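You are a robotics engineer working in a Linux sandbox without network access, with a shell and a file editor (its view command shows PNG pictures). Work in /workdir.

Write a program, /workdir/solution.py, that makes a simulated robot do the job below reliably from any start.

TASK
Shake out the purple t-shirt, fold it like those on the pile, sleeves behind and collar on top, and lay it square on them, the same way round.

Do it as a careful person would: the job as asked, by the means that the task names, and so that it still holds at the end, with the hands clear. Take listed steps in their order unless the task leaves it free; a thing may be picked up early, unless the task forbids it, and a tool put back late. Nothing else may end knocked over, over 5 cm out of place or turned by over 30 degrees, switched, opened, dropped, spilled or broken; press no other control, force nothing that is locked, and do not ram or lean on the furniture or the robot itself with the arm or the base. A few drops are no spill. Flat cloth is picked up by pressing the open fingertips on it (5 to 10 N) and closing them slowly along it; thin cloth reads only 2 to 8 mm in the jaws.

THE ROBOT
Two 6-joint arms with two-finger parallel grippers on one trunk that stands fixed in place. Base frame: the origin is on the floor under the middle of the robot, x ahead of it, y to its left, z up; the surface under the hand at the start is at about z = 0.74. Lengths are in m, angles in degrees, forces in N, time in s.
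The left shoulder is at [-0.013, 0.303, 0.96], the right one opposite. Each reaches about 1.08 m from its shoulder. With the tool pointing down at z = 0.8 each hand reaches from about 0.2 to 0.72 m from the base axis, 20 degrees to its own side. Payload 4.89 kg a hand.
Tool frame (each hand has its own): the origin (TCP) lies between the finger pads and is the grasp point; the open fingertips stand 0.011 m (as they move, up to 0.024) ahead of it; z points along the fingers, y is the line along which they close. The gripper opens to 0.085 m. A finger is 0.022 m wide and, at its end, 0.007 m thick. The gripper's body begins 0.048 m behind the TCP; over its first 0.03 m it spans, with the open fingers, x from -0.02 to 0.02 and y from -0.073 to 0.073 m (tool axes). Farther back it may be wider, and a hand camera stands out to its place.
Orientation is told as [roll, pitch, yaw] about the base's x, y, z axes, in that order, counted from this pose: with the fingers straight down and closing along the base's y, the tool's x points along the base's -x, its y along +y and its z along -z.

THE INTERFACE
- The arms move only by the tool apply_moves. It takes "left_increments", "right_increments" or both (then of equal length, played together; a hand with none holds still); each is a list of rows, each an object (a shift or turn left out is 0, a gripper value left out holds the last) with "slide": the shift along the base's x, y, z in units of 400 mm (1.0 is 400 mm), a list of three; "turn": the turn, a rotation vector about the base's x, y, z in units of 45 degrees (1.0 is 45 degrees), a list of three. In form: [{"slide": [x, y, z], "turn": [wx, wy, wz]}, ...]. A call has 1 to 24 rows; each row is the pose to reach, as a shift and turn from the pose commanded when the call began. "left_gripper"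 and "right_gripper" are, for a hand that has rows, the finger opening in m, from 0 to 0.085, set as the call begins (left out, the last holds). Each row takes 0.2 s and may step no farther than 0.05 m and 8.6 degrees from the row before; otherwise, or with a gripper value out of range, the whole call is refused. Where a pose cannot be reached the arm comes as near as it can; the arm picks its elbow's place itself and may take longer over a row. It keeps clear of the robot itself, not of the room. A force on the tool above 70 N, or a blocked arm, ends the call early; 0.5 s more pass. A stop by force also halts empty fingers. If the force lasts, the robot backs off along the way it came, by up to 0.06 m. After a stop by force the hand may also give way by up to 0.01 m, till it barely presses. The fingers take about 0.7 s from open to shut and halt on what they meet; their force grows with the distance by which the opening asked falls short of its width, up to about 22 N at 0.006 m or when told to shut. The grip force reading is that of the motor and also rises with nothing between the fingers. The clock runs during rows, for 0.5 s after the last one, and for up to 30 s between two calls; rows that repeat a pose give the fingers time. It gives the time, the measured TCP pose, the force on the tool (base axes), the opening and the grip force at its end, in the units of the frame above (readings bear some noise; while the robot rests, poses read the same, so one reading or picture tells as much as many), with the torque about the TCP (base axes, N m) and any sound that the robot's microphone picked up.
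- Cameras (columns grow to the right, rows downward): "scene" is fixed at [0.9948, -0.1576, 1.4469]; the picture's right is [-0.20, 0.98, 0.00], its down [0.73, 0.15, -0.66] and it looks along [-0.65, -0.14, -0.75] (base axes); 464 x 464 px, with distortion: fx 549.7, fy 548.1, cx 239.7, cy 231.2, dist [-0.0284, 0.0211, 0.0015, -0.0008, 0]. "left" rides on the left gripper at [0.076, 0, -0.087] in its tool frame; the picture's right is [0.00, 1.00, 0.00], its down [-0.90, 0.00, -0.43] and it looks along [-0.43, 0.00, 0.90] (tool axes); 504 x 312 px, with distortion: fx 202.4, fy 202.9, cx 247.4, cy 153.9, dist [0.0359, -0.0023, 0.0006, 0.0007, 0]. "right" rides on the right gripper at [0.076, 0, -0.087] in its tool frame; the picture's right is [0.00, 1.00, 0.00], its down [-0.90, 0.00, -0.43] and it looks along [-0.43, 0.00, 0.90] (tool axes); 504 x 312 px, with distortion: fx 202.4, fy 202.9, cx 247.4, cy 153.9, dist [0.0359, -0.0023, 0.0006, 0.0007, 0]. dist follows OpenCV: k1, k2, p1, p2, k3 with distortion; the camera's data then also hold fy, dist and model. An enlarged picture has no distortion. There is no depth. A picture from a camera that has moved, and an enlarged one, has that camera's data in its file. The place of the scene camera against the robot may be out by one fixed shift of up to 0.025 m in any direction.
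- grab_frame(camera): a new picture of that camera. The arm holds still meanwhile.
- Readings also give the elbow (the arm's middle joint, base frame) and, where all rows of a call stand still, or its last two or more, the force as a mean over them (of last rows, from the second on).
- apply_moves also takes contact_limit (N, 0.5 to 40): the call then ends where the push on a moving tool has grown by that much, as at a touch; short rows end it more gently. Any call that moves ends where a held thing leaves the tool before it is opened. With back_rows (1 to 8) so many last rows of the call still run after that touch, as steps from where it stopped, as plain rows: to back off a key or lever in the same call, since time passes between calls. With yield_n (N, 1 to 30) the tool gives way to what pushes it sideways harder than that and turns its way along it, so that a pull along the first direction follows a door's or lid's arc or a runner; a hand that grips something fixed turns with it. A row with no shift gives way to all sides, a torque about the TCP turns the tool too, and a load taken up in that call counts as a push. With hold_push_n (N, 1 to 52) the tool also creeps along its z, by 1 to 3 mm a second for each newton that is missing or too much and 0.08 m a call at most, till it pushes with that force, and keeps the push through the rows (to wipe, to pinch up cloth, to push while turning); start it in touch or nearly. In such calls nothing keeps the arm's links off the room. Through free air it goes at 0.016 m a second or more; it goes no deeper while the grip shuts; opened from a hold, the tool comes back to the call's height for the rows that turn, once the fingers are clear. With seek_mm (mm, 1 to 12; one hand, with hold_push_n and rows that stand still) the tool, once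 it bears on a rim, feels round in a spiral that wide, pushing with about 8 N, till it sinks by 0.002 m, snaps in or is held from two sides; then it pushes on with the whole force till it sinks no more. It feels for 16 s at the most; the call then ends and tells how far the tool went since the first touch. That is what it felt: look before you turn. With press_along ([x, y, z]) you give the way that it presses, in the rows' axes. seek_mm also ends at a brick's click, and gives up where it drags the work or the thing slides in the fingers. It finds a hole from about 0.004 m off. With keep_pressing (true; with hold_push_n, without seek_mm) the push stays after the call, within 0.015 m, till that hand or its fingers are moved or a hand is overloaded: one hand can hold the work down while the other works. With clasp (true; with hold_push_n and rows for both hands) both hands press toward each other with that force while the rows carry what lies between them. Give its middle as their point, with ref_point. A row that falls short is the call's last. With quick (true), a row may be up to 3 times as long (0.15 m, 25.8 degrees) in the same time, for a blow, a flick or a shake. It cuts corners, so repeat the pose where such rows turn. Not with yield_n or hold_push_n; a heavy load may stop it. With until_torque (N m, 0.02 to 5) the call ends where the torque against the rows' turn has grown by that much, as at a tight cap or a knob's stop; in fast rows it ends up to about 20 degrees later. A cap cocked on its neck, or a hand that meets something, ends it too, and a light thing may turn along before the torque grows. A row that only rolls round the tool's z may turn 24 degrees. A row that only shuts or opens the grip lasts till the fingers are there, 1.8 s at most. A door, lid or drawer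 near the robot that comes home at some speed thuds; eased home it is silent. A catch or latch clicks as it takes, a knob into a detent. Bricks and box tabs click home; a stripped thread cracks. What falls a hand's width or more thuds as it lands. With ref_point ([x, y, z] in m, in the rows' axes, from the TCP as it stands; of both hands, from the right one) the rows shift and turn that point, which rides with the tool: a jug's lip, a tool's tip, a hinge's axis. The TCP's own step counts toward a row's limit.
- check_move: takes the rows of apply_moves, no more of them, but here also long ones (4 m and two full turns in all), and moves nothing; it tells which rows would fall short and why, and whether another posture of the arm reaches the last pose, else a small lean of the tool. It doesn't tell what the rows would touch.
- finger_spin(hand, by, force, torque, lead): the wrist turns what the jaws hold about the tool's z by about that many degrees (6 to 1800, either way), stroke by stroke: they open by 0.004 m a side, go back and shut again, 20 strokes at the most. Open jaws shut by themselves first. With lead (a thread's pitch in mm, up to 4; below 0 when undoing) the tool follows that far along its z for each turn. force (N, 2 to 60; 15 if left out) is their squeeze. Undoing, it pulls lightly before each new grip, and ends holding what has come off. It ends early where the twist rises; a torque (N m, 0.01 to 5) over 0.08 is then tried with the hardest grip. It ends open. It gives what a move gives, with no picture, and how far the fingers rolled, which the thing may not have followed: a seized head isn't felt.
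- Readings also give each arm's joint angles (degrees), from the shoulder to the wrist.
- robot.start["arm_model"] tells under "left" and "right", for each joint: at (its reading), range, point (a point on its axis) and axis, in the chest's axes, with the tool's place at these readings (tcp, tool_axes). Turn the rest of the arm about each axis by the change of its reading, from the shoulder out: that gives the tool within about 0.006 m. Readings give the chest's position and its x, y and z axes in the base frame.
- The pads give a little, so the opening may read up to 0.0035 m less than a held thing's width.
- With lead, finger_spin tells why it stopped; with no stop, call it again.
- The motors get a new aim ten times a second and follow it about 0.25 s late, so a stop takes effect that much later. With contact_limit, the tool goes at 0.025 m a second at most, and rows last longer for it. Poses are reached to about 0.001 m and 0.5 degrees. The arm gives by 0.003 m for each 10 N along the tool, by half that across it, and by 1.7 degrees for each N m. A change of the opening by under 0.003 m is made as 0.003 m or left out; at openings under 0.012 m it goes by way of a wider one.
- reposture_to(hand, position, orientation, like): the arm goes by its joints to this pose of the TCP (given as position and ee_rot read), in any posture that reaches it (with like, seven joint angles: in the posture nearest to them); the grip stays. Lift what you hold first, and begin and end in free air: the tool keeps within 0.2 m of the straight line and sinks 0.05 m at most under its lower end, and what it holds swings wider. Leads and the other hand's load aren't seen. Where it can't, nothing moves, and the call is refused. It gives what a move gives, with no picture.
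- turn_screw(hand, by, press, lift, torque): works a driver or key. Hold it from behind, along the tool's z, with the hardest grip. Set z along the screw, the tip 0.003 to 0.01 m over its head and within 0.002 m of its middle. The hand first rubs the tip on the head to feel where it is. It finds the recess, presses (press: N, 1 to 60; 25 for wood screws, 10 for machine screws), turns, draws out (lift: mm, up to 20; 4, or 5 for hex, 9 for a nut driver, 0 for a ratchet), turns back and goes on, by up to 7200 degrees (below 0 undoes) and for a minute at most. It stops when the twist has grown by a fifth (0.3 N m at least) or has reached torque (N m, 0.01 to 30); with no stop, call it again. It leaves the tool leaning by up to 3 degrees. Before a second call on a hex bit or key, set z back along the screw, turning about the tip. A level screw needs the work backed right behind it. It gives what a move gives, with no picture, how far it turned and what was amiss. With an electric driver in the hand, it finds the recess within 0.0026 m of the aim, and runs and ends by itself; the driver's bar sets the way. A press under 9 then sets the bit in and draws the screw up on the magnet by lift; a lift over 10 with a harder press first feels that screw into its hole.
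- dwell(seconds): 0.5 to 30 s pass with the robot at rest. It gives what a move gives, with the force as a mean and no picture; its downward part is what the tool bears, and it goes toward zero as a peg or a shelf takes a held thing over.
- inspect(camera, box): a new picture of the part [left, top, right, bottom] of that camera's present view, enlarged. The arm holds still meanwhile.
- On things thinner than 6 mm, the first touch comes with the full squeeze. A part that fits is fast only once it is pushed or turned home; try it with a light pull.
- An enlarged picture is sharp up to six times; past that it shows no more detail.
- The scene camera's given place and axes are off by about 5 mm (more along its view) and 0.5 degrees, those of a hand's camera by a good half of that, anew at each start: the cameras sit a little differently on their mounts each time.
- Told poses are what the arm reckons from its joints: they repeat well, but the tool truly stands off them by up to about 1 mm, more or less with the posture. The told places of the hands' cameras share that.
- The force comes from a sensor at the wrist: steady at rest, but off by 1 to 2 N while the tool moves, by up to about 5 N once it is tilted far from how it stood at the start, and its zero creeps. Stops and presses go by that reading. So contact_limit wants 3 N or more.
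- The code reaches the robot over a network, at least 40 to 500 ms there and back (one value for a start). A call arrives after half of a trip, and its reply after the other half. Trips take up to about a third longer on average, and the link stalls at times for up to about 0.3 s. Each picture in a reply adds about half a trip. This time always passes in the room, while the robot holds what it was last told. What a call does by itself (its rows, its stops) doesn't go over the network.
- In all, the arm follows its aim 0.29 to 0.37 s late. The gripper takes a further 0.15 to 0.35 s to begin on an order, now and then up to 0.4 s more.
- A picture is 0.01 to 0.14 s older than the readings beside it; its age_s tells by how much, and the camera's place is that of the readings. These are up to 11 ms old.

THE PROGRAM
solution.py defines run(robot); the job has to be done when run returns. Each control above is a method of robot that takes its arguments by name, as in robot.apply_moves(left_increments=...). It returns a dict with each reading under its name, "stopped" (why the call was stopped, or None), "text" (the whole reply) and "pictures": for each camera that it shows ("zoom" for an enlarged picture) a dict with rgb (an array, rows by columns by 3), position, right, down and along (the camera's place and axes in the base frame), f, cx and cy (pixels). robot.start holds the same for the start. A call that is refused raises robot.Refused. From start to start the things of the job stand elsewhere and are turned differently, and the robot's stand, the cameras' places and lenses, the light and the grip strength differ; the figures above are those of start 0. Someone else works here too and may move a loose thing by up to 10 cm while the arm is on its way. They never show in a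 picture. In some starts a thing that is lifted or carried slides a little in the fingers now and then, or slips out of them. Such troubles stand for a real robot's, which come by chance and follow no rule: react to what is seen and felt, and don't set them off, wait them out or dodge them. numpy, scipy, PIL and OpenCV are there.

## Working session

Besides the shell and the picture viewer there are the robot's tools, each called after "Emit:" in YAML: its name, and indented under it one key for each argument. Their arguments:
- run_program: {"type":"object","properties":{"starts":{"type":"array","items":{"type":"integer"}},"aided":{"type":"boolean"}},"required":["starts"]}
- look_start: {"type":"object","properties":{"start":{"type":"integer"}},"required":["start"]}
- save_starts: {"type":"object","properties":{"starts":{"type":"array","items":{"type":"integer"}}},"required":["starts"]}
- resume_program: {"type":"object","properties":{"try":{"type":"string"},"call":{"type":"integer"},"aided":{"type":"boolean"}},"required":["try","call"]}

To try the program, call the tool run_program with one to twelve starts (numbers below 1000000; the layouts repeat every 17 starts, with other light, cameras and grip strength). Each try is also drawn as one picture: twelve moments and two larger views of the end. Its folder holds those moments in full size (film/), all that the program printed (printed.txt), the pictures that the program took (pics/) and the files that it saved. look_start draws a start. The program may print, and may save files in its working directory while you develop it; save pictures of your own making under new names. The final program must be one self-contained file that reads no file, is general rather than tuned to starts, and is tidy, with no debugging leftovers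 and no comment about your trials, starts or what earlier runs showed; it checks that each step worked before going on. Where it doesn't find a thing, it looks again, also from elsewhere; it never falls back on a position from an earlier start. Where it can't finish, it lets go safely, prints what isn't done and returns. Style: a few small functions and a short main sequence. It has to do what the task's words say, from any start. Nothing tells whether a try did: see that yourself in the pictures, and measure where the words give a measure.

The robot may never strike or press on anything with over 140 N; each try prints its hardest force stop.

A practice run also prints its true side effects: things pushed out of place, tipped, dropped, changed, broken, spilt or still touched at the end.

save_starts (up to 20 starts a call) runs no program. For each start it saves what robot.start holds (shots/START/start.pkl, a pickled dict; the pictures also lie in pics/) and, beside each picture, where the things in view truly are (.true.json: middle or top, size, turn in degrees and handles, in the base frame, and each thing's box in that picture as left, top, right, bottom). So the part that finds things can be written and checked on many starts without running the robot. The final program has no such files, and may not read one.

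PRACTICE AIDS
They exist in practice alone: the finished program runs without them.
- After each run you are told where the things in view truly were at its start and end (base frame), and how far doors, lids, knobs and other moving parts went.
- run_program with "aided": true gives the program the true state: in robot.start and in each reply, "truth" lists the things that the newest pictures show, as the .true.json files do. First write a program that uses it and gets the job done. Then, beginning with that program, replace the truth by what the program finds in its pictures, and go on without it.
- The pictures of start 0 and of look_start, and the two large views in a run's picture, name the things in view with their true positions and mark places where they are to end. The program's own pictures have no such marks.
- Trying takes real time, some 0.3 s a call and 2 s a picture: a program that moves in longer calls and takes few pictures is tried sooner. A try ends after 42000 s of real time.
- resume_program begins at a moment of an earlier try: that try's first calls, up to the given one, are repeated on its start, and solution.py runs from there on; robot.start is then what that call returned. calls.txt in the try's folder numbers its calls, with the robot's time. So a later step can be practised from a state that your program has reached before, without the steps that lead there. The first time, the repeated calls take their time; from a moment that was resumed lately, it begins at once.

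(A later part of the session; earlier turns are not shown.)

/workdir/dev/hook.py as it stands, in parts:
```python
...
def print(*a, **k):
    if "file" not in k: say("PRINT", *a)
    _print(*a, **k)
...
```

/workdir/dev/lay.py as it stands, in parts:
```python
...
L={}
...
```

```bash
cd /workdir; cat dev/c3_spread.py
```

```text
# ---------------------------------------------------------------- the shape of a t-shirt
# In a shirt's frame the origin is the middle of the hem and y points to the collar.

def polyline(*corners, spacing=0.015):
    return np.vstack([np.linspace(a, b, max(2, int(norm(np.subtract(b, a)) / spacing))) for a, b in zip(corners, corners[1:])])


HEM = polyline((-0.14, 0), (0.14, 0))
HEM_END = np.vstack([HEM, mirrored(polyline((HALF_WIDTH, 0.02), (HALF_WIDTH, 0.11)))])
FLANK = polyline((HALF_WIDTH, 0.02), (HALF_WIDTH, 0.22))
SHOULDERS = mirrored(polyline((0, 0.43), (0.03, 0.435), (0.052, 0.445), (0.075, 0.433), (0.125, 0.406), spacing=0.008))


def gaps(cloth, frame, shape):
    """How far each point of a shape lies outside the cloth."""
    return ndimage.map_coordinates(cloth.gap, ((frame.world(shape) - GRID[0, 0]) / CELL).T, order=1, mode="nearest")


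def fit(cloth, frame, shape):
    """The frame near this one in which the shape lies best on the cloth's outline."""
    def moved(change):
        return Frame(frame.origin + change[:2], frame.angle + 300 * change[2])

    best = optimize.least_squares(lambda change: np.r_[gaps(cloth, moved(change), shape), 0.15 * change],
                                  np.zeros(3), loss="soft_l1", f_scale=0.003, x_scale=0.01)
    return moved(best.x)


def find_hem(cloth):
    """The frame of the likeliest hem, a straight edge of the shirt's width between square corners, and its misfit."""
    def misfit(frame):
        hollow = above(gaps(cloth, frame, HEM_END * [0.8, 0.8] + [0, 0.03]), 0)
        x, y = frame.local(cloth.outline).T
        stray = above(abs(x[y < 0.1]).max(initial=0), 0.19) + above(-y.min(), 0.03)
        return np.minimum(abs(gaps(cloth, frame, HEM_END)), 0.03).mean() + hollow.mean() + 0.2 * stray

    guesses = [Frame((a + b) / 2, angle(b - a) + 90) for a, b in itertools.permutations(cloth.corners, 2)
               if 0.22 < norm(b - a) < 0.36]
    frames = [fit(cloth, frame, HEM_END) for frame in sorted(guesses, key=misfit)[:5]]
    return min(((frame, misfit(frame)) for frame in frames), key=lambda found: found[1], default=(None, 1))


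def flat_frame(cloth, hem, slack):
    """The shirt's frame if it lies flat and open with both sleeves out, within limits times the slack; else None."""
    x, y = hem.local(cloth.outline).T
    short = LENGTH - y[abs(x) < 0.08].max()
    body = np.vstack([mirrored(FLANK[:-3]), HEM, SHOULDERS - [0, short]])
    frame = fit(cloth, hem, body)
    misfit = abs(gaps(cloth, frame, body))
    sleeves = min(x[y > 0.2].max(initial=0), -x[y > 0.2].min(initial=0))
    if max(abs(short) / 0.028, misfit.mean() / 0.0044, np.percentile(misfit, 95) / 0.0135) < slack and sleeves > 0.175:
        return frame


def tip_spot(table, cloth, tip):
    """Where to pinch a tip of the outline, farther in on the pile, and the direction into the cloth."""
    inward = unit(cloth.points[norm(cloth.points - tip) < 0.05].mean(0) - tip)
    return tip + (0.04 if level(table.relief, tip + 0.04 * inward) else 0.016) * inward, inward


def hem_corner(cloth, frame, side):
    points = frame.local(cloth.outline)
    points = points[points[:, 1] < 0.12]
    return points[np.argmax(points @ [side, -1])]


# ---------------------------------------------------------------- shaking out

def strain(hand, points, height):
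    """A rough cost of having this hand at these points."""
    away, other = norm(points - BASE[hand][:2]), norm(points - BASE[hand][:2] * [1, -1])
    reach = np.hypot(away, height - BASE[hand][2])
    return 100 * above(reach, 0.85) + 3000 * above(reach, 1.05) + 500 * above(0.33, away) + 500 * above(0.47, other)


def pair_strain(left, right, height=0):
    crossing = abs(line_turn(left, right))
    return strain("left", left, height) + strain("right", right, height) + 0.1 * above(crossing, 45) + 3 * above(crossing, 85)


def either_way(first, second):
    return np.minimum(pair_strain(first, second), pair_strain(second, first))


def placements(table, footprint, cost):
    """For each direction, the frame on the free top that costs least: [(cost, frame)], best first."""
    found = []
    for degrees in np.arange(0, 360, 10) + table.frame.angle:
        frame = Frame([0, 0], degrees)

        def where(point):
            return table.spots + frame.world(point)

        crowding = at(table.crowding, table.spots[:, None] + frame.world(footprint))
        costs = 1500 * crowding.max(1) + 3000 * crowding.mean(1) + cost(where, degrees)
        costs += 30 * norm(where(footprint.mean(0)) - table.frame.world([-0.04, 0.26]))
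        found.append((costs.min(), Frame(table.spots[costs.argmin()], degrees)))
    return sorted(found, key=lambda option: option[0])


def lay_ways(pinches, frame, offsets, drop, turn=0):
    """Ways that lift the held points till the cloth hangs free, shake it, and lay it down along the frame's y."""
    top, start = drop + 0.05, frame.world([0, 1.08 * drop])
    held = np.array([pinch.held for pinch in pinches.values()])
    middle = held.mean(0)
    ways = []
    for point, offset in zip(held, offsets):
        arm = angle(point - middle)
        radius = np.linspace(0.95 * norm(point - middle), 0.92 * abs(offset), 4)
        way = [waypoint(middle + radius[0] * heading(arm), 0.13)]
        way += [waypoint(middle + k / 3 * (start - middle) + radius[k] * heading(arm + k / 3 * turn),
                         top * share, turn=k / 3 * turn) for k, share in ((1, 0.7), (2, 0.95), (3, 1))]
        way += [waypoint(way[-1][:2], top + 0.09, turn=turn)]
        way += [waypoint(frame.world([taut * offset, short * drop]), 0.012 + high * drop, turn=turn)
                for short, high, taut in zip((1.08, 0.82, 0.49, 0.2, 0), (1.03, 0.64, 0.26, 0.06, 0), (0.94, 0.97, 0.98, 1, 1))]
        ways.append(way)
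    return ways


def draw_out(arms, table, cloth, laid):
    """Lifts the shirt by a tip, at best the one that hung lowest when it was last laid, and lays it down in a line."""
    def routes(pinches):
        hand, = pinches

        def cost(where, _):
            near, far = where([0, 0]), where([0, 0.48])
            inland = table.frame.local(where([0, 0.3]))[:, 1]
            return strain(hand, near, 0) + strain(hand, where([0, 0.54]), 0.6) + either_way(near, far) + 2000 * above(0.19, inland)

        for extra, frame in placements(table, mirrored(polyline((0.03, -0.02), (0.11, 0.25), (0.08, 0.48), spacing=0.06)), cost)[:3]:
            yield extra, lay_ways(pinches, frame, [0], 0.5), frame

    tips = cloth.outline[::4]
    slimness = np.array([-np.sum(norm(cloth.points[::4] - tip) < 0.06) / 700 for tip in tips])
    score = slimness + 1.5 * norm(tips - cloth.points.mean(0)) - 5 * at(table.crowding, tips) + 0.01 * RANDOM.normal(size=len(tips))
    if laid:
        score += 5 * laid.local(tips)[:, 1]
    for _ in range(4):
        tip = tips[score.argmax()]
        plan = plan_carry([tip_spot(table, cloth, tip)], routes, table.relief)
        if plan:
            return lay(arms, table, plan, 0.5, thickness=0.012)
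        score[norm(tips - tip) < 0.06] = -np.inf


def lay_strain(where, x, drop):
    """A rough cost of a lay with the left hand this far to the left and the right hand opposite."""
    return sum(pair_strain(where([x, y]), where([-x, y]), height) for y, height in ((0, 0), (1.08 * drop, drop + 0.1)))


def plan_two_handed(table, spots, drop, half, places, sides=(1, -1), bite=0.04):
    """Lays the cloth from two spots, held 2 * half apart, at one of places(x of the left hand).
    Side +1 puts the first spot on the left of the frame's y."""
    def routes(pinches):
        first, held = SIDE[next(iter(pinches))], np.array([pinch.held for pinch in pinches.values()])
        options = [(cost, frame, side) for side in sides for cost, frame in places(side * first * half)]
        for cost, frame, side in sorted(options, key=lambda option: option[0]):
            offsets = [side * half, -side * half]
            turn = line_turn(*frame.world([[offsets[0], 0], [offsets[1], 0]])[::first]) - line_turn(*held[::first])
            turn += wrap(angle(side * frame.x) - angle(held[0] - held[1]) - turn)
            yield cost, lay_ways(pinches, frame, offsets, drop, turn), frame

    return plan_carry(spots, routes, table.relief, bite)


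def folding_places(table, side):
    """Where the shirt can be laid, with the left hand on this side of it, and then folded: [(cost, frame)]."""
    def cost(where, _):
        laying = lay_strain(where, 0.135 * side, 0.44)
        halving = np.min([sum(pair_strain(where([x, y]), where([-x, y])) for y in (0, 0.39)) for x in (0.07, -0.07)], 0)
        sides = sum(np.minimum(either_way(where([0.15 * side, 0]), where([0.21 * side, 0.32])), 30) for side in (1, -1))
        return laying + halving + sides

    def sequel(laid):
        frames = [Frame(laid.world(drift), laid.angle) for drift in mirrored([[0.015, 0], [0.015, -0.03]])]
        plans = [plan_half_fold(table, frame, mirrored([[0.072, 0.012]]), LENGTH) for frame in frames]
        plans += [plan_side_fold(table, laid, side, [spot]) for side in (1, -1) for spot in ([0.155, -0.005], [0.215, 0.31])]
        return sum(0.1 * plan.cost + sum(abs(pinch.askew) / 2 for pinch in plan.pinches.values()) if plan else 150
                   for plan in plans)

    footprint = mirrored(polyline((0, -0.02), (0.175, -0.02), (0.175, 0.2), (0.225, 0.32), (0.07, 0.44), (0, 0.44), spacing=0.06))
    return [(rough + sequel(frame), frame) for rough, frame in placements(table, footprint, cost)[:6]]


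def lay(arms, table, plan, drop, thickness, stroke=0.0):
    """Carries out a lay; gives the frame along which the cloth was laid, or None."""
    if plan and arms.carry(plan, thickness, stroke=stroke, shake_at=4):
        table.shirt_at = plan.note[0].world([0, drop / 2])
        return plan.note[0]


def lay_by_tips(arms, table, cloth, tips, sides=(1, -1)):
    """Hangs the shirt from two tips of its outline."""
    spots = [tip_spot(table, cloth, tip) for tip in tips]
    half = 0.49 * norm(spots[0][0] - spots[1][0]) - 0.018
    footprint = mirrored(polyline((0, -0.02), (half + 0.02, -0.02), (half * 0.8, 0.33), (0, 0.36), spacing=0.07))

    def places(x):
        return placements(table, footprint, lambda where, _: lay_strain(where, x, 0.34))[:3]

    if half > 0.11:
        return lay(arms, table, plan_two_handed(table, spots, 0.34, half, places, sides), 0.3, thickness=0.008, stroke=-0.03)


def far_tips(cloth, laid):
    """The tip that hung lowest, and the one farthest from it."""
    first = cloth.corners[np.argmax(laid.local(cloth.corners)[:, 1])]
    return first, cloth.corners[np.argmax(norm(cloth.corners - first))]


def sleeve_tips(cloth, hem):
    points = cloth.outline[hem.local(cloth.outline)[:, 1] > 0.2]
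    return [points[np.argmax(hem.local(points) @ [side, 0.3])] for side in (1, -1)]


def lay_by_hem(arms, table, cloth, hem, face_up, bite=0.028):
    """Hangs the shirt from the corners of its hem and lays it on its face where both hands can fold it."""
    inward, inset, stroke = ([0, 1], [0.014, 0.010], 0.03) if face_up else ([1, 0], [0.010, 0.014], -0.02)
    spots = [(hem.world(hem_corner(cloth, hem, side) + np.multiply(inset, [-side, 1])),
              hem.world(np.multiply(inward, [-side, 1])) - hem.origin) for side in (1, -1)]
    half = HALF_WIDTH - 0.002 - inset[0] - inward[0] * bite / 2

    def places(x):
        return [(cost + 50 * table.used.count(frame), frame) for cost, frame in table.folding_places[np.sign(x)]]

    plan = plan_two_handed(table, spots, 0.44, half, places, [-1 if face_up else 1], bite)
    table.used.append(lay(arms, table, plan, 0.42, thickness=0.004, stroke=stroke))
    return table.used[-1]


def shake_out(arms, table):
    """Lays the shirt down again and again till it lies flat on its face; gives what is seen then, and its frame."""
    laid, face_up, steps = None, False, ["none"]
    while arms.reading["clock"] < LAST_LAY:
        cloth = table.find_shirt(arms, table.shirt_at, level(table.relief, table.shirt_at) + 0.006)
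        hem, misfit = find_hem(cloth)
        spread = misfit < 0.009 and steps[-4:] != ["hem"] * 4
        face_up = not face_up if steps[-1] == "sleeves" else shows_print(cloth)
        if misfit < 0.009 and not face_up and steps[-1] == "hem":
            flat = flat_frame(cloth, hem, min(0.85 + 0.12 * steps.count("hem"), 1.5))
            if flat:
                return cloth, flat
        tangled = steps[-1] == "tips" and cloth.area < 0.055 or steps[-2:] == ["tips"] * 2
        if spread and steps[-2:] != ["failed"] * 2:
            step, laid = "hem", lay_by_hem(arms, table, cloth, hem, face_up)
        elif spread and steps[-3:] != ["failed"] * 3:
            step, laid = "sleeves", lay_by_tips(arms, table, cloth, sleeve_tips(cloth, hem), [1])
        elif laid and not tangled:
            step, laid = "tips", lay_by_tips(arms, table, cloth, far_tips(cloth, laid))
        else:
            step, laid = "draw", draw_out(arms, table, cloth, laid)
        steps.append(step if laid else "failed")
    raise Unfinished("the shirt could not be spread flat")
```

```bash
cd /workdir; for f in t_hang.py t_stage.py hook.py b.py tb.py x4.py xp.py mock2.py mocks.sh surv.py; do echo "=== $f"; cat dev/$f; done
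```

```text
=== t_hang.py
from tb import *
src='''
LAY_ON = (0.98, 0.9), (0.65, 0.7), (0.33, 0.42), (0.13, 0.19), (0, 0)
STACK_BITE = 0.05
def plan_hang(table, package, size, goal, floor, flip):
    def way(pinch, turn):
        x, y = package.local(pinch.held)
        hang, low, twist = size[1] / 2 - y - 0.01, floor + 0.025, turn - 2 * flip * pinch.askew
        top = low + hang + 0.015
        lifted, over = package.world([0, y + 0.08]), goal.world([0, y + 0.9 * hang])
        points = [waypoint(package.world([x, y + ahead]), height) for ahead, height in ((0.03, 0.07), (0.06, 0.16), (0.08, top))]
        points += [waypoint(lifted + k * (over - lifted) + x * heading(package.angle + 90 + k * turn), top, turn=k * twist) for k in (1 / 3, 2 / 3, 1)]
        return points + [waypoint(goal.world([-x if flip else x, y + short * hang]), low + high * hang,
                                  -30 * (1 - 0.7 * short) * goal.y, twist) for short, high in LAY_ON]

    def routes(pinches):
        least = wrap(goal.angle - package.angle + 180 * flip)
        stance = line_turn(pinches["left"].held, pinches["right"].held)
        turn = wrap(stance + least) - stance
        if abs(stance + turn) < 125:
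            yield abs(turn) / 4, [way(pinch, turn) for pinch in pinches.values()]

    spots = [(package.world([side * (size[0] / 2 - 0.022), STACK_BITE / 2 - 0.006 - size[1] / 2]), package.y) for side in (1, -1)]
    return plan_carry(spots, routes, table.relief, STACK_BITE)
'''
exec(src,m.__dict__)
S=np.array([.188,.215])
def show(p): return p and (round(p.cost),[(h[0],int(p.pinches[h].askew),int(m.norm(q[0,3:5])),int(m.norm(q[:,3:5]).max()),int(m.norm(q[-1,3:5]))) for h,q in p.paths.items()])
if __name__=='__main__':
  for k in map(int,sys.argv[1:]):
    t=table(k)
    for side in (1,-1):
        f=min(m.folding_places(t,side),key=lambda o:o[0])[1]; pk=m.Frame(f.world([0,.32]),f.angle)
        print(k,side,'package',t.frame.local(pk.origin).round(2),round(m.wrap(pk.angle)))
        for d in (0,.03,.06,.09,.12,.15):
            t0=time.time(); p=m.plan_hang(t,pk,S,m.Frame(t.pile.world([0,-d]),t.pile.angle),m.PILE_HEIGHT,True)
            if p: print('    d',d,show(p),round(time.time()-t0,1))
            if p and t.frame.angle>-20: break
=== t_stage.py
from t_hang import *
D={0:.15,2:.07,4:.13,9:.06,11:.08,12:.05,13:.05,14:.04}
for k in map(int,sys.argv[1:]):
    t=table(k); f=min(m.folding_places(t,1),key=lambda o:o[0])[1]; pk=m.Frame(f.world([0,.32]),f.angle); goal=m.Frame(t.pile.world([0,-D.get(k,0)]),t.pile.angle)
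    print(k,'package',t.frame.local(pk.origin).round(2),round(m.wrap(pk.angle)))
    R=[]
    for flip in (True,False):
      base=(-110 if flip else 70) if t.frame.angle<-20 else (70 if flip else -110)
      for a in base+np.arange(-30,31,15):
        for depth in (.11,.15,.2):
          for x in (-.15,-.05,.05):
            st=m.Frame(t.frame.world([x,depth]),a)
            crowd=m.at(t.crowding,st.world(m.mirrored([[.09,.11],[.09,-.11]]))).max()
            if crowd>.045: continue
            p=m.plan_hang(t,pk,S,st,0,flip)
            q=p and m.plan_hang(t,st,S,goal,m.PILE_HEIGHT,not flip)
            if q: R.append((p.cost+q.cost,flip,a,depth,x,round(crowd,3),show(p),show(q)))
    print(len(R))
    for r in sorted(R,key=lambda r:r[0])[:12]: print('  ',round(r[0]),*r[1:])
=== hook.py


# ================= development hook
import sys, time, traceback
V = dict(cap=620)
_log = open("log.txt", "w"); _poses = open("poses.txt", "w"); _S = SimpleNamespace(k=0, arms=None, pic=None, truth=None, tag="", cpu=time.process_time())
def _r(x): return np.round(np.asarray(x, float), 3).tolist()
def say(*a):
    print(f"{_S.arms.reading['clock']:6.1f}" if _S.arms else "", *a, file=_log, flush=True)
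class _Robot:
    def __init__(s, r): s.r, s.start, s.n, s.Refused = r, r.start, 0, r.Refused
    def apply_moves(s, **a):
        out = s.r.apply_moves(**a); s.n += 1
        if out["stopped"]: say("   STOP", s.n, str(out["stopped"])[:150])
        for l in out.get("text", "").split("\n"):
            if "as far as" in l or "short" in l: say("   SHORT", s.n, l[:220])
        print(s.n, out["clock"], len(a.get("left_increments") or a["right_increments"]), *[k for k in ("quick", "hold_push_n") if k in a], *[(h[0], _r(out[h + "_position"]), out[h + "_ee_rot"], out[h + "_gripper_width"], out.get(h + "_joint angles")) for h in SIDE], file=_poses, flush=True)
        f = max(np.linalg.norm(out[h + "_ft_force"]) for h in SIDE)
        if f > 20: say("   FORCE", s.n, round(f))
        return out
    def grab_frame(s, **a):
        if _S.arms.reading["clock"] > V["cap"] and a["camera"] != "scene" and not _S.arms.holding(["left"]) and not _S.arms.holding(["right"]): V["cap"] = 1e9; raise Unfinished("cap")
        out = s.r.grab_frame(**a); s.n += 1; _S.pic = out["pictures"][a["camera"]]; _S.truth = out.get("truth"); return out
def _ortho(p, c, z, half=.33, res=.0015, frame=None):
    g = np.stack(np.meshgrid(np.arange(half, -half, -res), np.arange(half, -half, -res)), -1)
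    ray = np.dstack([Frame(c, frame or 0).world(g), np.full(g.shape[:2], TABLE + z)]) - p["position"]
    d = np.maximum(ray @ p["along"], 1e-3); x, y = ray @ p["right"] / d, ray @ p["down"] / d
    k1, k2, p1, p2, k3 = p.get("dist", np.zeros(5)); r2 = np.minimum(x * x + y * y, 4); q = 1 + r2 * (k1 + r2 * k2)
    return cv2.remap(np.ascontiguousarray(p["rgb"]), np.float32(p["f"] * x * q + p["cx"]), np.float32(p.get("fy", p["f"]) * y * q + p["cy"]), cv2.INTER_CUBIC)[..., ::-1]
def peek(arms):
    say("  peek call", arms.robot.n)
    for c in ("scene", "left", "right"):
        cv2.imwrite(f"p{_S.k:02d}_{arms.robot.n}_{c}.png", np.asarray(arms.robot.grab_frame(camera=c)["pictures"][c]["rgb"])[..., ::-1])
    return True
def _wrap(name, after=None, owner=None):
    f = getattr(owner, name) if owner else globals()[name]
    def g(*a, **k):
        if name in _TAGS: _S.tag = _TAGS[name]; say(name, "call", _S.arms.robot.n)
        out = f(*a, **k)
        if after: after(out, *a, **k)
        return out
    setattr(owner, name, g) if owner else globals().__setitem__(name, g)
_TAGS = dict(draw_out="draw", lay_by_tips="tips", lay_by_hem="hem", fold_sides="side", fold_in_half="half", plan_stacking="placed")
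def _found(c, arms, colour, centre, level, height=None):
    if colour == "purple":
        _S.k += 1; cv2.imwrite(f"v{_S.k:02d}_{_S.tag}.png", _ortho(_S.pic, c.points.mean(0), level))
    t = [t for t in _S.truth or [] if "shirt" in t["name"] and (colour in t["name"] or "pink" in t["name"] and _S.tag in ("placed", "tug"))]
    say("  see", colour, _S.k, "call", arms.robot.n, _r(c.points.mean(0)), "area", round(c.area, 4), "emblem", round(len(c.emblem) * .04), "whole", c.whole, *[{k: v for k, v in x.items() if k not in ("name", "box")} for x in t[:2]])
    if colour == "purple" and _S.tag in ("placed", "tug", "half"):
        cv2.imwrite(f"w{_S.k:02d}_{_S.tag}.png", _ortho(_S.pic, _S.table.pile.origin if _S.tag != "half" else c.points.mean(0), level, .18, .0008, _S.table.pile.angle))
def _plan(p, spots, *a, **k):
    if any(f.name == "sequel" for f in traceback.extract_stack()): return
    cpu = time.process_time(); _S.cpu, d = cpu, cpu - _S.cpu
    say("  plan", _r([s[0] for s in spots]), p and (round(p.cost), [(_r(n.origin), round(n.angle)) for n in p.note]), "cpu", round(d, 1))
    for h, path in (p.paths.items() if p else []):
        say("     ", h, "closing", round(p.pinches[h].closing), "askew", p.pinches[h].askew, "from", _r(path[0]), "to", _r(path[-1]), "leans", np.round(norm(path[:, 3:5])).astype(int).tolist())
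def _pinched(ok, arms, plan, *a):
    say("  pinch", ok, *[(h, arms.reading[h + "_gripper_width"], _r((arms.pose(h) - plan.paths[h][0])[:3]), _r(arms.reading[h + "_ft_force"])) for h in plan.paths])
_release = Arms.release
def _rel(self, plan, *a, **k):
    say("  release", *[(h, self.reading[h + "_gripper_width"], _r((self.pose(h) - p[-1])[:3])) for h, p in plan.paths.items()]); _release(self, plan, *a, **k)
Arms.release = _rel
for _n in _TAGS: _wrap(_n)
_wrap("find", _found); _wrap("plan_carry", _plan); _wrap("pinch", _pinched, Arms)
_wrap("travel", lambda ok, arms, goals, *a, **k: ok or say("   TRAVEL FAILED", {h: (_r(g), _r(arms.pose(h))) for h, g in goals.items()}), Arms)
_wrap("find_hem", lambda o, c: say("  hem", o[0] and (_r(o[0].origin), round(o[0].angle)), round(o[1], 4)))
_wrap("plan_travel", lambda o, *a: (o.tight > .04 or len(o.route) > 4) and say("   route", len(o.route), "tight", round(o.tight, 3), "cost", round(o.cost)))
_wrap("strip_frame", lambda o, c, f: say("  strip", _r(o.origin), round(o.angle, 1), [_r(np.percentile(p[abs(p[:, 1] - y) < .01, 0], [0, 100])) for p in [o.local(c.points)] for y in (.02, .1, .2, .3, .37) if (abs(p[:, 1] - y) < .01).any()]))
_wrap("flat_frame", lambda o, c, h, k: say("  flat", o and (_r(o.origin), round(o.angle)), _r(np.ptp(h.local(c.outline), axis=0))))
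_wrap("rectangle", lambda o, c, *a: say("  rect", _r(o[0].origin), round(o[0].angle, 1), _r(o[1]), "extent", _r([o[0].local(c.outline).min(0), o[0].local(c.outline).max(0)])))
_wrap("flap_spot", lambda o, c, f, s, z: o[1] > .02 and say("  flap", s, z, _r(o[0]), round(o[1], 3)))
_wrap("follow", lambda o, *a: say("  frame", _r(o[1].origin), round(o[1].angle, 1)))
_wrap("set_pile", lambda o, t, a, f: (setattr(_S, "table", t), say("  pile", _r(f.origin), round(f.angle, 1))), Table)
_wrap("faults", lambda o, t, c: say("  faults", {k[:9]: round(float(v), 2) for k, v in o.items()}, "edges", _r(np.percentile(t.pile.local(c.points), [0.7, 99.3], axis=0)), "pile", _r(t.pile_size)))
_print = print
def print(*a, **k):
    if "file" not in k: say("PRINT", *a)
    _print(*a, **k)
_init = Arms.__init__
def _ini(self, robot): _init(self, robot); _S.arms = self
Arms.__init__ = _ini
_run = run
def run(robot):
    sc = VARIANTS and robot.start["pictures"].get("scene")
    V.update(VARIANTS.get(str(round(float(sc["f"]) + float(sc["position"][0]), 3)), {}) if sc else {}); say(V); globals().update({k: v for k, v in V.items() if k.isupper()})
    try: globals().get("experiment", _run)(_Robot(robot))
    except Exception:
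        say(traceback.format_exc()); print("CRASH", traceback.format_exc()[-300:])
    say("end")
=== b.py
import sys; sys.path.insert(0,'/workdir/dev'); import mk
F=['c1_arms.py','c2_see.py','c3_spread.py','c4_fold.py','hook.py']
def build(V={},extra=[]): mk.build(F+extra,V)
if __name__=='__main__': build()
=== tb.py
"""load the current build and a surveyed table of layout k (cached)"""
import sys, os, glob, pickle, time, numpy as np, importlib.util
sys.path.insert(0,'/workdir/dev'); import geo; from lay import L; from surv import survey
os.makedirs('/tmp/mock/tb',exist_ok=True); os.chdir('/tmp/mock/tb')
src=open('/workdir/solution.py').read(); src=src[:src.index('_log = open')]
import types; m=types.ModuleType('m'); exec(src,m.__dict__)
def table(k):
    d,P=survey(k)
    t=m.Table.__new__(m.Table); v=m.overhead(P[0],.01); c=m.garment(v,v.purple&v.seen); t.shirt_at=c.points.mean(0); t.frame=m.table_edge(v,t.shirt_at); t.read(P[1:])
    pk=L[k]['folded pink t-shirt']; f=m.Frame(pk['centre'][:2],pk['yaw']+90); t.set_pile(types.SimpleNamespace(),f)
    return t
=== x4.py
def experiment(robot):
    V["cap"] = 1e9; V.update(X)
    arms = Arms(robot); table = Table.__new__(Table)
    table.fixed = np.zeros(GRID.shape[:2]); table.top = table.fixed == 0; table.pile_at = np.array([0.447, -0.594])
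    view = overhead(robot.grab_frame(camera="right")["pictures"]["right"], 0.014); cloth = garment(view, view.purple & view.seen)
    table.set_pile(arms, Frame(table.pile_at, -31))
    package, size = rectangle(cloth, 50)
    for k, step in enumerate(STEPS):
        V.update(step)
        plan = plan_hang(table, package, size, k == 0, [0], V["one_bite"], V["one_beyond"])
        arms.carry(plan, thickness=0.014, force=12, stroke=-V["stack_stroke"], slow_from=7)
        cloth = table.find_shirt(arms, table.pile.origin, PILE_HEIGHT + 0.01, height=0.36)
        table.track_pile(arms, cloth); overhang(table, cloth); untidiness(cloth)
        cloth.emblem = cloth.emblem[:0]; package, size = rectangle(cloth, table.pile.angle)
def peek(arms):
    for c in ("scene", "right"):
        cv2.imwrite(f"p{_S.k:02d}_{arms.robot.n}_{c}.png", np.asarray(arms.robot.grab_frame(camera=c)["pictures"][c]["rgb"])[..., ::-1])
    return True
=== xp.py
X = {}
STEPS = [dict(one_bite=0.05, one_beyond=0.0, stack_stroke=0.06, rise=0.0), dict(stack_stroke=0.02, rise=0.006)]
=== mock2.py
"""kinematic mock: real survey pictures, then a scripted drawn shirt; checks planners and bugs"""
import sys, os, glob, pickle, json, time, numpy as np, cv2, importlib.util
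sys.path.insert(0,'/workdir/dev'); import geo, mock1; from lay import L
from scipy.spatial.transform import Rotation as Rot
FLAT=mock1.FLAT; R0=mock1.R0
k=int(sys.argv[1]); os.makedirs(f'/tmp/mock/{k}{"u"*(len(sys.argv)>2)}',exist_ok=True); os.chdir(f'/tmp/mock/{k}{"u"*(len(sys.argv)>2)}')
sp=importlib.util.spec_from_file_location('m','/workdir/solution.py'); m=importlib.util.module_from_spec(sp); sp.loader.exec_module(m)
from surv import survey; d,P=survey(k)
pk=L[k]['folded pink t-shirt']; PILE=m.Frame(pk['centre'][:2],pk['yaw']+90); RECT=np.array([(.09,-.11),(.09,.11),(-.09,.11),(-.09,-.11)])
W=dict(poly=None,frame=None,bear=None,q=list(P))
class Robot(mock1.Robot):
    def apply_moves(s,**a): return dict(super().apply_moves(**a),stopped=None,text='')
    def grab_frame(s,camera):
        if camera=='scene': return dict(pictures={camera:s.start['pictures'][camera]})
        if W['q']: return dict(pictures={camera:W['q'].pop(0)})
        p=dict(s.start['pictures'][camera]); R=Rot.from_euler('xyz',s.st[camera+'_ee_rot'],degrees=True).as_matrix()@R0
        p.update(position=s.st[camera+'_position']+R@[.076,0,-.087],right=R@[0,1,0],down=R@[-.903,0,-.43],along=R@[-.43,0,.903])
        im=np.full((312,504,3),170,np.uint8)
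        def draw(f,q,z,c):
            q=np.vstack([np.linspace(a,b,8) for a,b in zip(q,np.roll(q,-1,0))])
            cv2.fillPoly(im,[np.nan_to_num(geo.project(p,np.c_[f.world(q),np.full(len(q),.74+z)])).round().astype(np.int32)],c)
        B=RECT*.3+[0,-.06]; draw(PILE,RECT,.03,(200,110,150)); draw(PILE,B,.03,(200,130,60))
        if W['poly'] is None:
            if m._S.tag=='' and W.get('pile'): return dict(pictures={camera:P[0]})
            W['pile']=1
        else:
            z=.06 if m._S.tag in('placed','tug') else .008; draw(W['frame'],W['poly'],z,(135,100,180))
            if W['bear'] is not None: draw(W['frame'],B+W['bear'],z,(200,130,60))
        p['rgb']=im; return dict(pictures={camera:p})
def after(name,fn):
    f=getattr(m,name)
    def g(*a,**k):
        t=time.time(); o=f(*a,**k); fn(o,*a); (not o or time.time()-t>5) and print(f'{name}:{bool(o)}:{time.time()-t:.0f}s',end=' '); return o
    setattr(m,name,g)
def drawn(o,*a):
    if o: W.update(frame=o,poly=np.array([(0,-.03),(.04,.02),(.09,.2),(.06,.36),(0,.47),(-.07,.35),(-.05,.2),(-.03,.02)]),bear=None)
def tips(o,*a):
    if o: W.update(frame=m.Frame(o.world([0,.33]),o.angle+180),poly=np.minimum(FLAT,[1,.36]),bear=np.array([0,.25]) if len(sys.argv)>2 and len(a)<5 else None)
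def hem(o,*a):
    if o: W.update(frame=m.Frame(o.world([0,-.015]),o.angle),poly=FLAT*[1,1]-np.outer(FLAT[:,0]*(abs(FLAT[:,0])>.22),[.1,0]),bear=None); print('lay',round(m.wrap(o.angle-a[1].frame.angle)),a[1].frame.local(o.origin).round(2),end=' ')
after('draw_out',drawn); after('lay_by_tips',tips); after('lay_by_hem',hem)
_c=m.Arms.carry
def carry(s,plan,*a,**k):
    o=_c(s,plan,*a,**k); t=m._S.tag
    if t in('side','half','tug','placed'): print(t,plan and (''.join(h[0] for h in plan.paths),round(plan.cost))+tuple(f'{p.askew}>{plan.paths[h][-1,5]-plan.paths[h][0,5]:.0f}' for h,p in plan.pinches.items() if p.askew)+((round(list(plan.paths.values())[0][-1,5]-list(plan.paths.values())[0][0,5]),[int(m.norm(p[-1,3:5])) for p in plan.paths.values()]) if t in('tug','placed') else ()),end=' ')
    if o and t=='side':
        q=np.vstack([np.linspace(a,b,6) for a,b in zip(W['poly'],np.roll(W['poly'],-1,0))]) if len(W['poly'])<20 else W['poly']
        for p in plan.pinches.values():
            x,y=W['frame'].local(p.spot); side=np.sign(x); z=(q[:,1]<.17) if y<.16 else q[:,1]>=.17; q[z&(side*q[:,0]>.092),0]=side*.092
        W['poly']=q
    if o and t=='half': W.update(frame=m.Frame(W['frame'].world([0,.32]),W['frame'].angle),poly=RECT*[1,1.1],bear=None)
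    if o and t=='tug': W.update(frame=PILE)
    if o and t=='placed': W.update(frame=PILE,poly=RECT,bear=np.zeros(2))
    return o
m.Arms.carry=carry
r=Robot(int(d.split('start')[1]) if os.path.exists('/workdir/shots/'+d.split('start')[1]) else k,None); r.start['pictures']={c:geo.load(f'{d}/pics/000_{c}.png') for c in ('scene','left','right')}
m.LAST_START=0; print(k,end=' '); m.run(r); print('clock',r.st['clock'])
=== mocks.sh
export OMP_NUM_THREADS=1; cd /workdir
(for k in "$@"; do python3 dev/mock2.py $k; done > /tmp/m1.txt 2>&1 ) & ( for k in "$@"; do python3 dev/mock2.py $k up; done > /tmp/m2.txt 2>&1); wait; cat /tmp/m1.txt /tmp/m2.txt | tr -d "'" | sort -n -s -k1,1
=== surv.py
import glob,geo
def survey(k):
    """the folder of layout k, and its first look and three survey pictures"""
    d=f'/workdir/keep/surv/start{k}'
    return d,[geo.load(f) for f in sorted(f for f in glob.glob(d+'/pics/*.png') if '000_' not in f)[:4]]
```

```bash
cd /workdir; cat dev/lay.py; cat dev/t_map.py; python3 - <<'E'
import sys; sys.path.insert(0,'dev')
from lay import L
for k in range(17): print(k,{n:(v['centre'],v['yaw']) for n,v in L[k].items()})
E
cat runs/029_start51/printed.txt | tail -20; ls runs/029_start51; tail -15 runs/029_start51/calls.txt
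```

```text
import json,glob,numpy as np
L={}
for k in range(17):
    T={}
    for f in glob.glob(f'/workdir/shots/{k}/pics/*.true.json'):
        for t in json.load(open(f))['things']: T[t['name']]=t
    L[k]=T
if __name__=='__main__':
  for k,T in L.items():
    p=T.get('folded pink t-shirt'); h=T.get('purple t-shirt'); tub=[v for n,v in T.items() if 'tub' in n]
    if not p: print(k,'no pile',list(T)); continue
    c=np.array(p['centre'][:2]); a=np.radians(p['yaw']+90); v=np.array([np.cos(a),np.sin(a)]); e=np.array([-v[1],v[0]])
    out=[]
    for B in (np.array([.06,.42]),np.array([.06,-.42])):
        out.append([round(float(np.linalg.norm(c+x*.085*e+y*.10*v-B)),2) for x,y in ((1,-1),(1,0),(1,1),(-1,-1),(-1,1))])
    print(k,c,round(np.degrees(a)),'L NL,ML,FL,NR,FR',out[0],'R',out[1],'heap',h and h['centre'][:2],'tub',tub and tub[0]['centre'][:2])
"""maps of the layouts with the chosen folding places"""
from tb import *
import cv2, mock1
from tile import tile
ims=[]
for k in map(int,sys.argv[1:]):
    t=table(k); t0=time.time()
    im=np.full(t.relief.shape+(3,),255,np.uint8); im[t.relief<0]=170; im[t.crowding==0]=(210,255,210); im[t.relief>0]=(150,150,255); im[t.relief>.05]=(255,150,100); im[t.relief>.5]=60
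    px=lambda p:np.rint((p-m.GRID[0,0])/m.CELL)[...,::-1].astype(np.int32)
    txt=[]
    for side,col in ((1,(0,0,200)),(-1,(200,0,0))):
        P=sorted(m.folding_places(t,side),key=lambda o:o[0])
        for i,(c,f) in enumerate(P[:2]):
            cv2.polylines(im,[px(f.world(mock1.FLAT+[0,-.015]))],True,col,2-i)
        txt.append([(round(c),round(m.wrap(f.angle-t.frame.angle)),t.frame.local(f.origin).round(2).tolist()) for c,f in P[:4]])
    for h in m.SIDE:
        for r in (.3,.85): cv2.circle(im,tuple(px(m.BASE[h][:2]).tolist()),int(r/m.CELL),(0,0,0),1)
    im=np.ascontiguousarray(im[600:0:-1,900:0:-1]); cv2.putText(im,str(k),(5,40),0,1.4,(0,0,0),3); ims.append(im)
    print(k,'table',round(t.frame.angle),'time',round(time.time()-t0,1)); [print('   ',x) for x in txt]
tile(ims,cols=4,w=495,h=330)
Starting over: the shirt on the pile is off the pile's edges and ragged and not showing its front
Not done: cap
calls.txt
film
film.png
log.txt
pics
poses.txt
printed.txt
solution.py
v01_.png
v02_.png
v03_draw.png
v04_tips.png
v05_hem.png
v06_hem.png
v07_hem.png
v08_side.png
v09_side.png
v10_side.png
v11_half.png
v12_placed.png
v13_placed.png
v14_draw.png
v15_hem.png
v16_hem.png
v17_tips.png
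v18_draw.png
v19_tips.png
v20_tips.png
v21_hem.png
v22_hem.png
v23_hem.png
v24_hem.png
v25_tips.png
v26_hem.png
w11_half.png
w12_placed.png
w13_placed.png
238 591.3 s apply_moves
239 591.4 s grab_frame
240 596.1 s apply_moves
241 597.8 s apply_moves
242 599.0 s apply_moves
243 600.3 s apply_moves
244 603.1 s apply_moves
245 608.6 s apply_moves
246 611.9 s apply_moves
247 618.2 s apply_moves
248 620.0 s apply_moves
249 621.4 s apply_moves
250 622.9 s apply_moves
251 625.7 s apply_moves
252 627.6 s apply_movesTraceback (most recent call last):
  File "<stdin>", line 3, in <module>
KeyError: 'yaw'
```

View /workdir/start0/pics/000_scene.png

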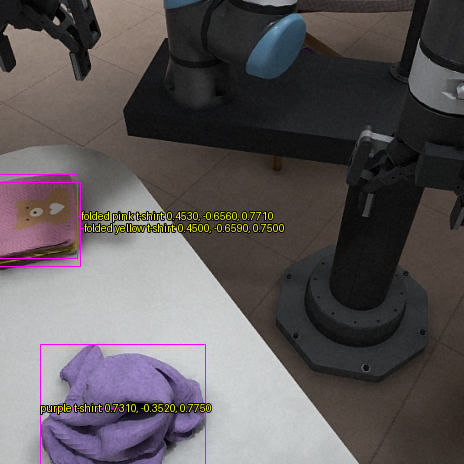

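```bash
cd /workdir; python3 - <<'E'
import sys; sys.path.insert(0,'dev')
from lay import L
for k in range(17): print(k,{n[:14]:(v['centre'],v.get('yaw'),v.get('size')) for n,v in L[k].items() if 'purple' not in n})
E
cd dev; timeout 550 python3 t_map.py 0 1 2 4 6 8 9 11 12 13 14 16 2>&1 | tail -40
```

```text
0 {'folded pink t-': ([0.453, -0.656, 0.771], -153.0, [0.189, 0.229, 0.021]), 'folded yellow ': ([0.45, -0.659, 0.75], -154.0, [0.189, 0.229, 0.021])}
1 {'folded pink t-': ([0.685, -0.235, 0.771], -121.0, [0.189, 0.229, 0.021]), 'washing tub': ([0.624, 0.552, 0.782], -97.0, [0.27, 0.26, 0.085]), 'folded yellow ': ([0.682, -0.236, 0.75], -122.0, [0.189, 0.229, 0.021])}
2 {'folded pink t-': ([0.417, -0.608, 0.771], -134.0, [0.189, 0.229, 0.021]), 'folded yellow ': ([0.417, -0.613, 0.75], -135.0, [0.189, 0.229, 0.021])}
3 {'washing tub': ([0.711, 0.566, 0.782], -110.0, [0.27, 0.26, 0.085]), 'folded pink t-': ([0.706, -0.168, 0.771], -120.0, [0.189, 0.229, 0.021]), 'folded yellow ': ([0.704, -0.168, 0.75], -121.0, [0.189, 0.229, 0.021])}
4 {'folded pink t-': ([0.442, -0.67, 0.771], -123.0, [0.189, 0.229, 0.021]), 'folded yellow ': ([0.447, -0.672, 0.75], -124.0, [0.189, 0.229, 0.021])}
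5 {'washing tub': ([0.602, 0.562, 0.782], -78.0, [0.27, 0.26, 0.085]), 'folded pink t-': ([0.585, -0.243, 0.771], -71.0, [0.189, 0.229, 0.021]), 'folded yellow ': ([0.589, -0.245, 0.75], -72.0, [0.189, 0.229, 0.021])}
6 {'folded pink t-': ([0.38, -0.522, 0.771], -121.0, [0.189, 0.229, 0.021]), 'folded yellow ': ([0.384, -0.524, 0.75], -122.0, [0.189, 0.229, 0.021])}
7 {'washing tub': ([0.638, 0.634, 0.782], -99.0, [0.27, 0.26, 0.085]), 'folded pink t-': ([0.668, -0.132, 0.771], -75.0, [0.189, 0.229, 0.021]), 'folded yellow ': ([0.673, -0.131, 0.75], -76.0, [0.189, 0.229, 0.021])}
8 {'folded pink t-': ([0.412, -0.58, 0.771], -113.0, [0.189, 0.229, 0.021])}
9 {'folded pink t-': ([0.452, -0.6, 0.771], -121.0, [0.189, 0.229, 0.021]), 'folded yellow ': ([0.456, -0.602, 0.75], -122.0, [0.189, 0.229, 0.021])}
10 {'washing tub': ([0.735, 0.61, 0.782], -99.0, [0.27, 0.26, 0.085]), 'folded pink t-': ([0.748, -0.168, 0.771], -75.0, [0.189, 0.229, 0.021]), 'folded yellow ': ([0.753, -0.167, 0.75], -76.0, [0.189, 0.229, 0.021])}
11 {'folded pink t-': ([0.447, -0.571, 0.771], -147.0, [0.189, 0.229, 0.021]), 'folded yellow ': ([0.44, -0.579, 0.75], -148.0, [0.189, 0.229, 0.021])}
12 {'folded pink t-': ([0.477, -0.58, 0.771], -113.0, [0.189, 0.229, 0.021]), 'folded yellow ': ([0.476, -0.586, 0.75], -114.0, [0.189, 0.229, 0.021])}
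13 {'folded pink t-': ([0.454, -0.589, 0.771], -115.0, [0.189, 0.229, 0.021]), 'folded yellow ': ([0.456, -0.593, 0.75], -116.0, [0.189, 0.229, 0.021])}
14 {'folded pink t-': ([0.405, -0.557, 0.771], -134.0, [0.189, 0.229, 0.021]), 'folded yellow ': ([0.405, -0.562, 0.75], -135.0, [0.189, 0.229, 0.021])}
15 {'folded pink t-': ([0.621, -0.225, 0.771], -115.0, [0.189, 0.229, 0.021]), 'washing tub': ([0.586, 0.518, 0.782], -91.0, [0.27, 0.26, 0.085]), 'folded yellow ': ([0.62, -0.225, 0.75], -116.0, [0.189, 0.229, 0.021])}
16 {'folded pink t-': ([0.463, -0.52, 0.771], -105.0, [0.189, 0.229, 0.021]), 'folded yellow ': ([0.461, -0.527, 0.75], -107.0, [0.189, 0.229, 0.021])}
0 table -46 time 10.0
    [(215, 80, [-0.26, 0.22]), (256, 90, [-0.27, 0.25]), (338, 100, [-0.22, 0.25]), (434, 60, [-0.19, 0.06])]
    [(327, -100, [0.14, 0.29]), (452, -90, [0.17, 0.26]), (811, -80, [0.2, 0.19]), (876, -110, [0.16, 0.29])]
1 table -1 time 11.4
    [(101, 0, [-0.07, 0.05]), (110, -10, [-0.04, 0.08]), (145, 10, [-0.15, 0.05]), (178, -20, [0.06, 0.1])]
    [(124, -180, [-0.04, 0.47]), (144, 160, [-0.12, 0.47]), (152, 170, [-0.11, 0.48]), (401, 150, [-0.17, 0.45])]
2 table -46 time 9.3
    [(223, 80, [-0.22, 0.27]), (285, 90, [-0.25, 0.29]), (337, 100, [-0.22, 0.29]), (356, 60, [-0.17, 0.1])]
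    [(373, -80, [0.18, 0.22]), (394, -90, [0.18, 0.26]), (427, -110, [0.14, 0.33]), (838, -120, [0.14, 0.33])]
4 table -45 time 12.1
    [(418, 100, [-0.18, 0.24]), (431, 90, [-0.22, 0.22]), (465, 60, [-0.16, 0.05]), (619, 70, [-0.21, 0.15])]
    [(387, -90, [0.2, 0.24]), (560, -100, [0.2, 0.28]), (947, -80, [0.23, 0.16]), (973, -110, [0.2, 0.28])]
6 table -45 time 16.4
    [(150, 90, [-0.24, 0.3]), (162, 80, [-0.24, 0.27]), (175, 70, [-0.21, 0.23]), (189, 100, [-0.22, 0.33])]
    [(259, -100, [0.15, 0.38]), (281, -120, [0.12, 0.37]), (281, -80, [0.18, 0.21]), (285, -110, [0.14, 0.37])]
8 table -46 time 15.0
    [(305, 80, [-0.24, 0.23]), (352, 90, [-0.24, 0.3]), (432, 70, [-0.26, 0.19]), (515, 60, [-0.19, 0.1])]
    [(617, -90, [0.19, 0.22]), (655, -100, [0.18, 0.32]), (676, -110, [0.16, 0.31]), (876, -120, [0.15, 0.32])]
9 table -45 time 16.5
    [(259, 90, [-0.22, 0.27]), (345, 60, [-0.14, 0.1]), (427, 110, [-0.17, 0.3]), (482, 100, [-0.22, 0.3])]
    [(370, -90, [0.21, 0.3]), (544, -110, [0.18, 0.33]), (575, -80, [0.21, 0.2]), (587, -100, [0.21, 0.3])]
11 table -45 time 17.5
    [(186, 80, [-0.26, 0.24]), (197, 70, [-0.22, 0.18]), (251, 90, [-0.27, 0.27]), (308, 100, [-0.24, 0.29])]
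    [(310, -80, [0.16, 0.22]), (322, -100, [0.14, 0.29]), (357, -110, [0.13, 0.33]), (368, -90, [0.17, 0.26])]
12 table -45 time 17.0
    [(240, 100, [-0.23, 0.3]), (340, 90, [-0.25, 0.25]), (342, 60, [-0.2, 0.09]), (363, 110, [-0.21, 0.3])]
    [(347, -110, [0.14, 0.31]), (384, -120, [0.13, 0.32]), (391, -80, [0.18, 0.22]), (399, -100, [0.16, 0.27])]
13 table -46 time 15.1
    [(282, 80, [-0.24, 0.22]), (321, 90, [-0.23, 0.27]), (391, 100, [-0.21, 0.29]), (521, 60, [-0.2, 0.1])]
    [(533, -90, [0.19, 0.27]), (640, -80, [0.19, 0.21]), (844, -110, [0.15, 0.31]), (891, -120, [0.14, 0.32])]
14 table -45 time 16.6
    [(202, 80, [-0.21, 0.27]), (205, 90, [-0.22, 0.28]), (309, 100, [-0.21, 0.29]), (332, 60, [-0.16, 0.1])]
    [(315, -100, [0.17, 0.34]), (340, -90, [0.19, 0.25]), (351, -80, [0.19, 0.2]), (374, -110, [0.16, 0.33])]
16 table -46 time 18.1
    [(124, 90, [-0.21, 0.26]), (137, 100, [-0.21, 0.3]), (228, 60, [-0.2, 0.13]), (261, 80, [-0.2, 0.2])]
    [(217, -100, [0.2, 0.34]), (224, -110, [0.18, 0.35]), (226, -90, [0.22, 0.25]), (239, -120, [0.15, 0.36])]
```

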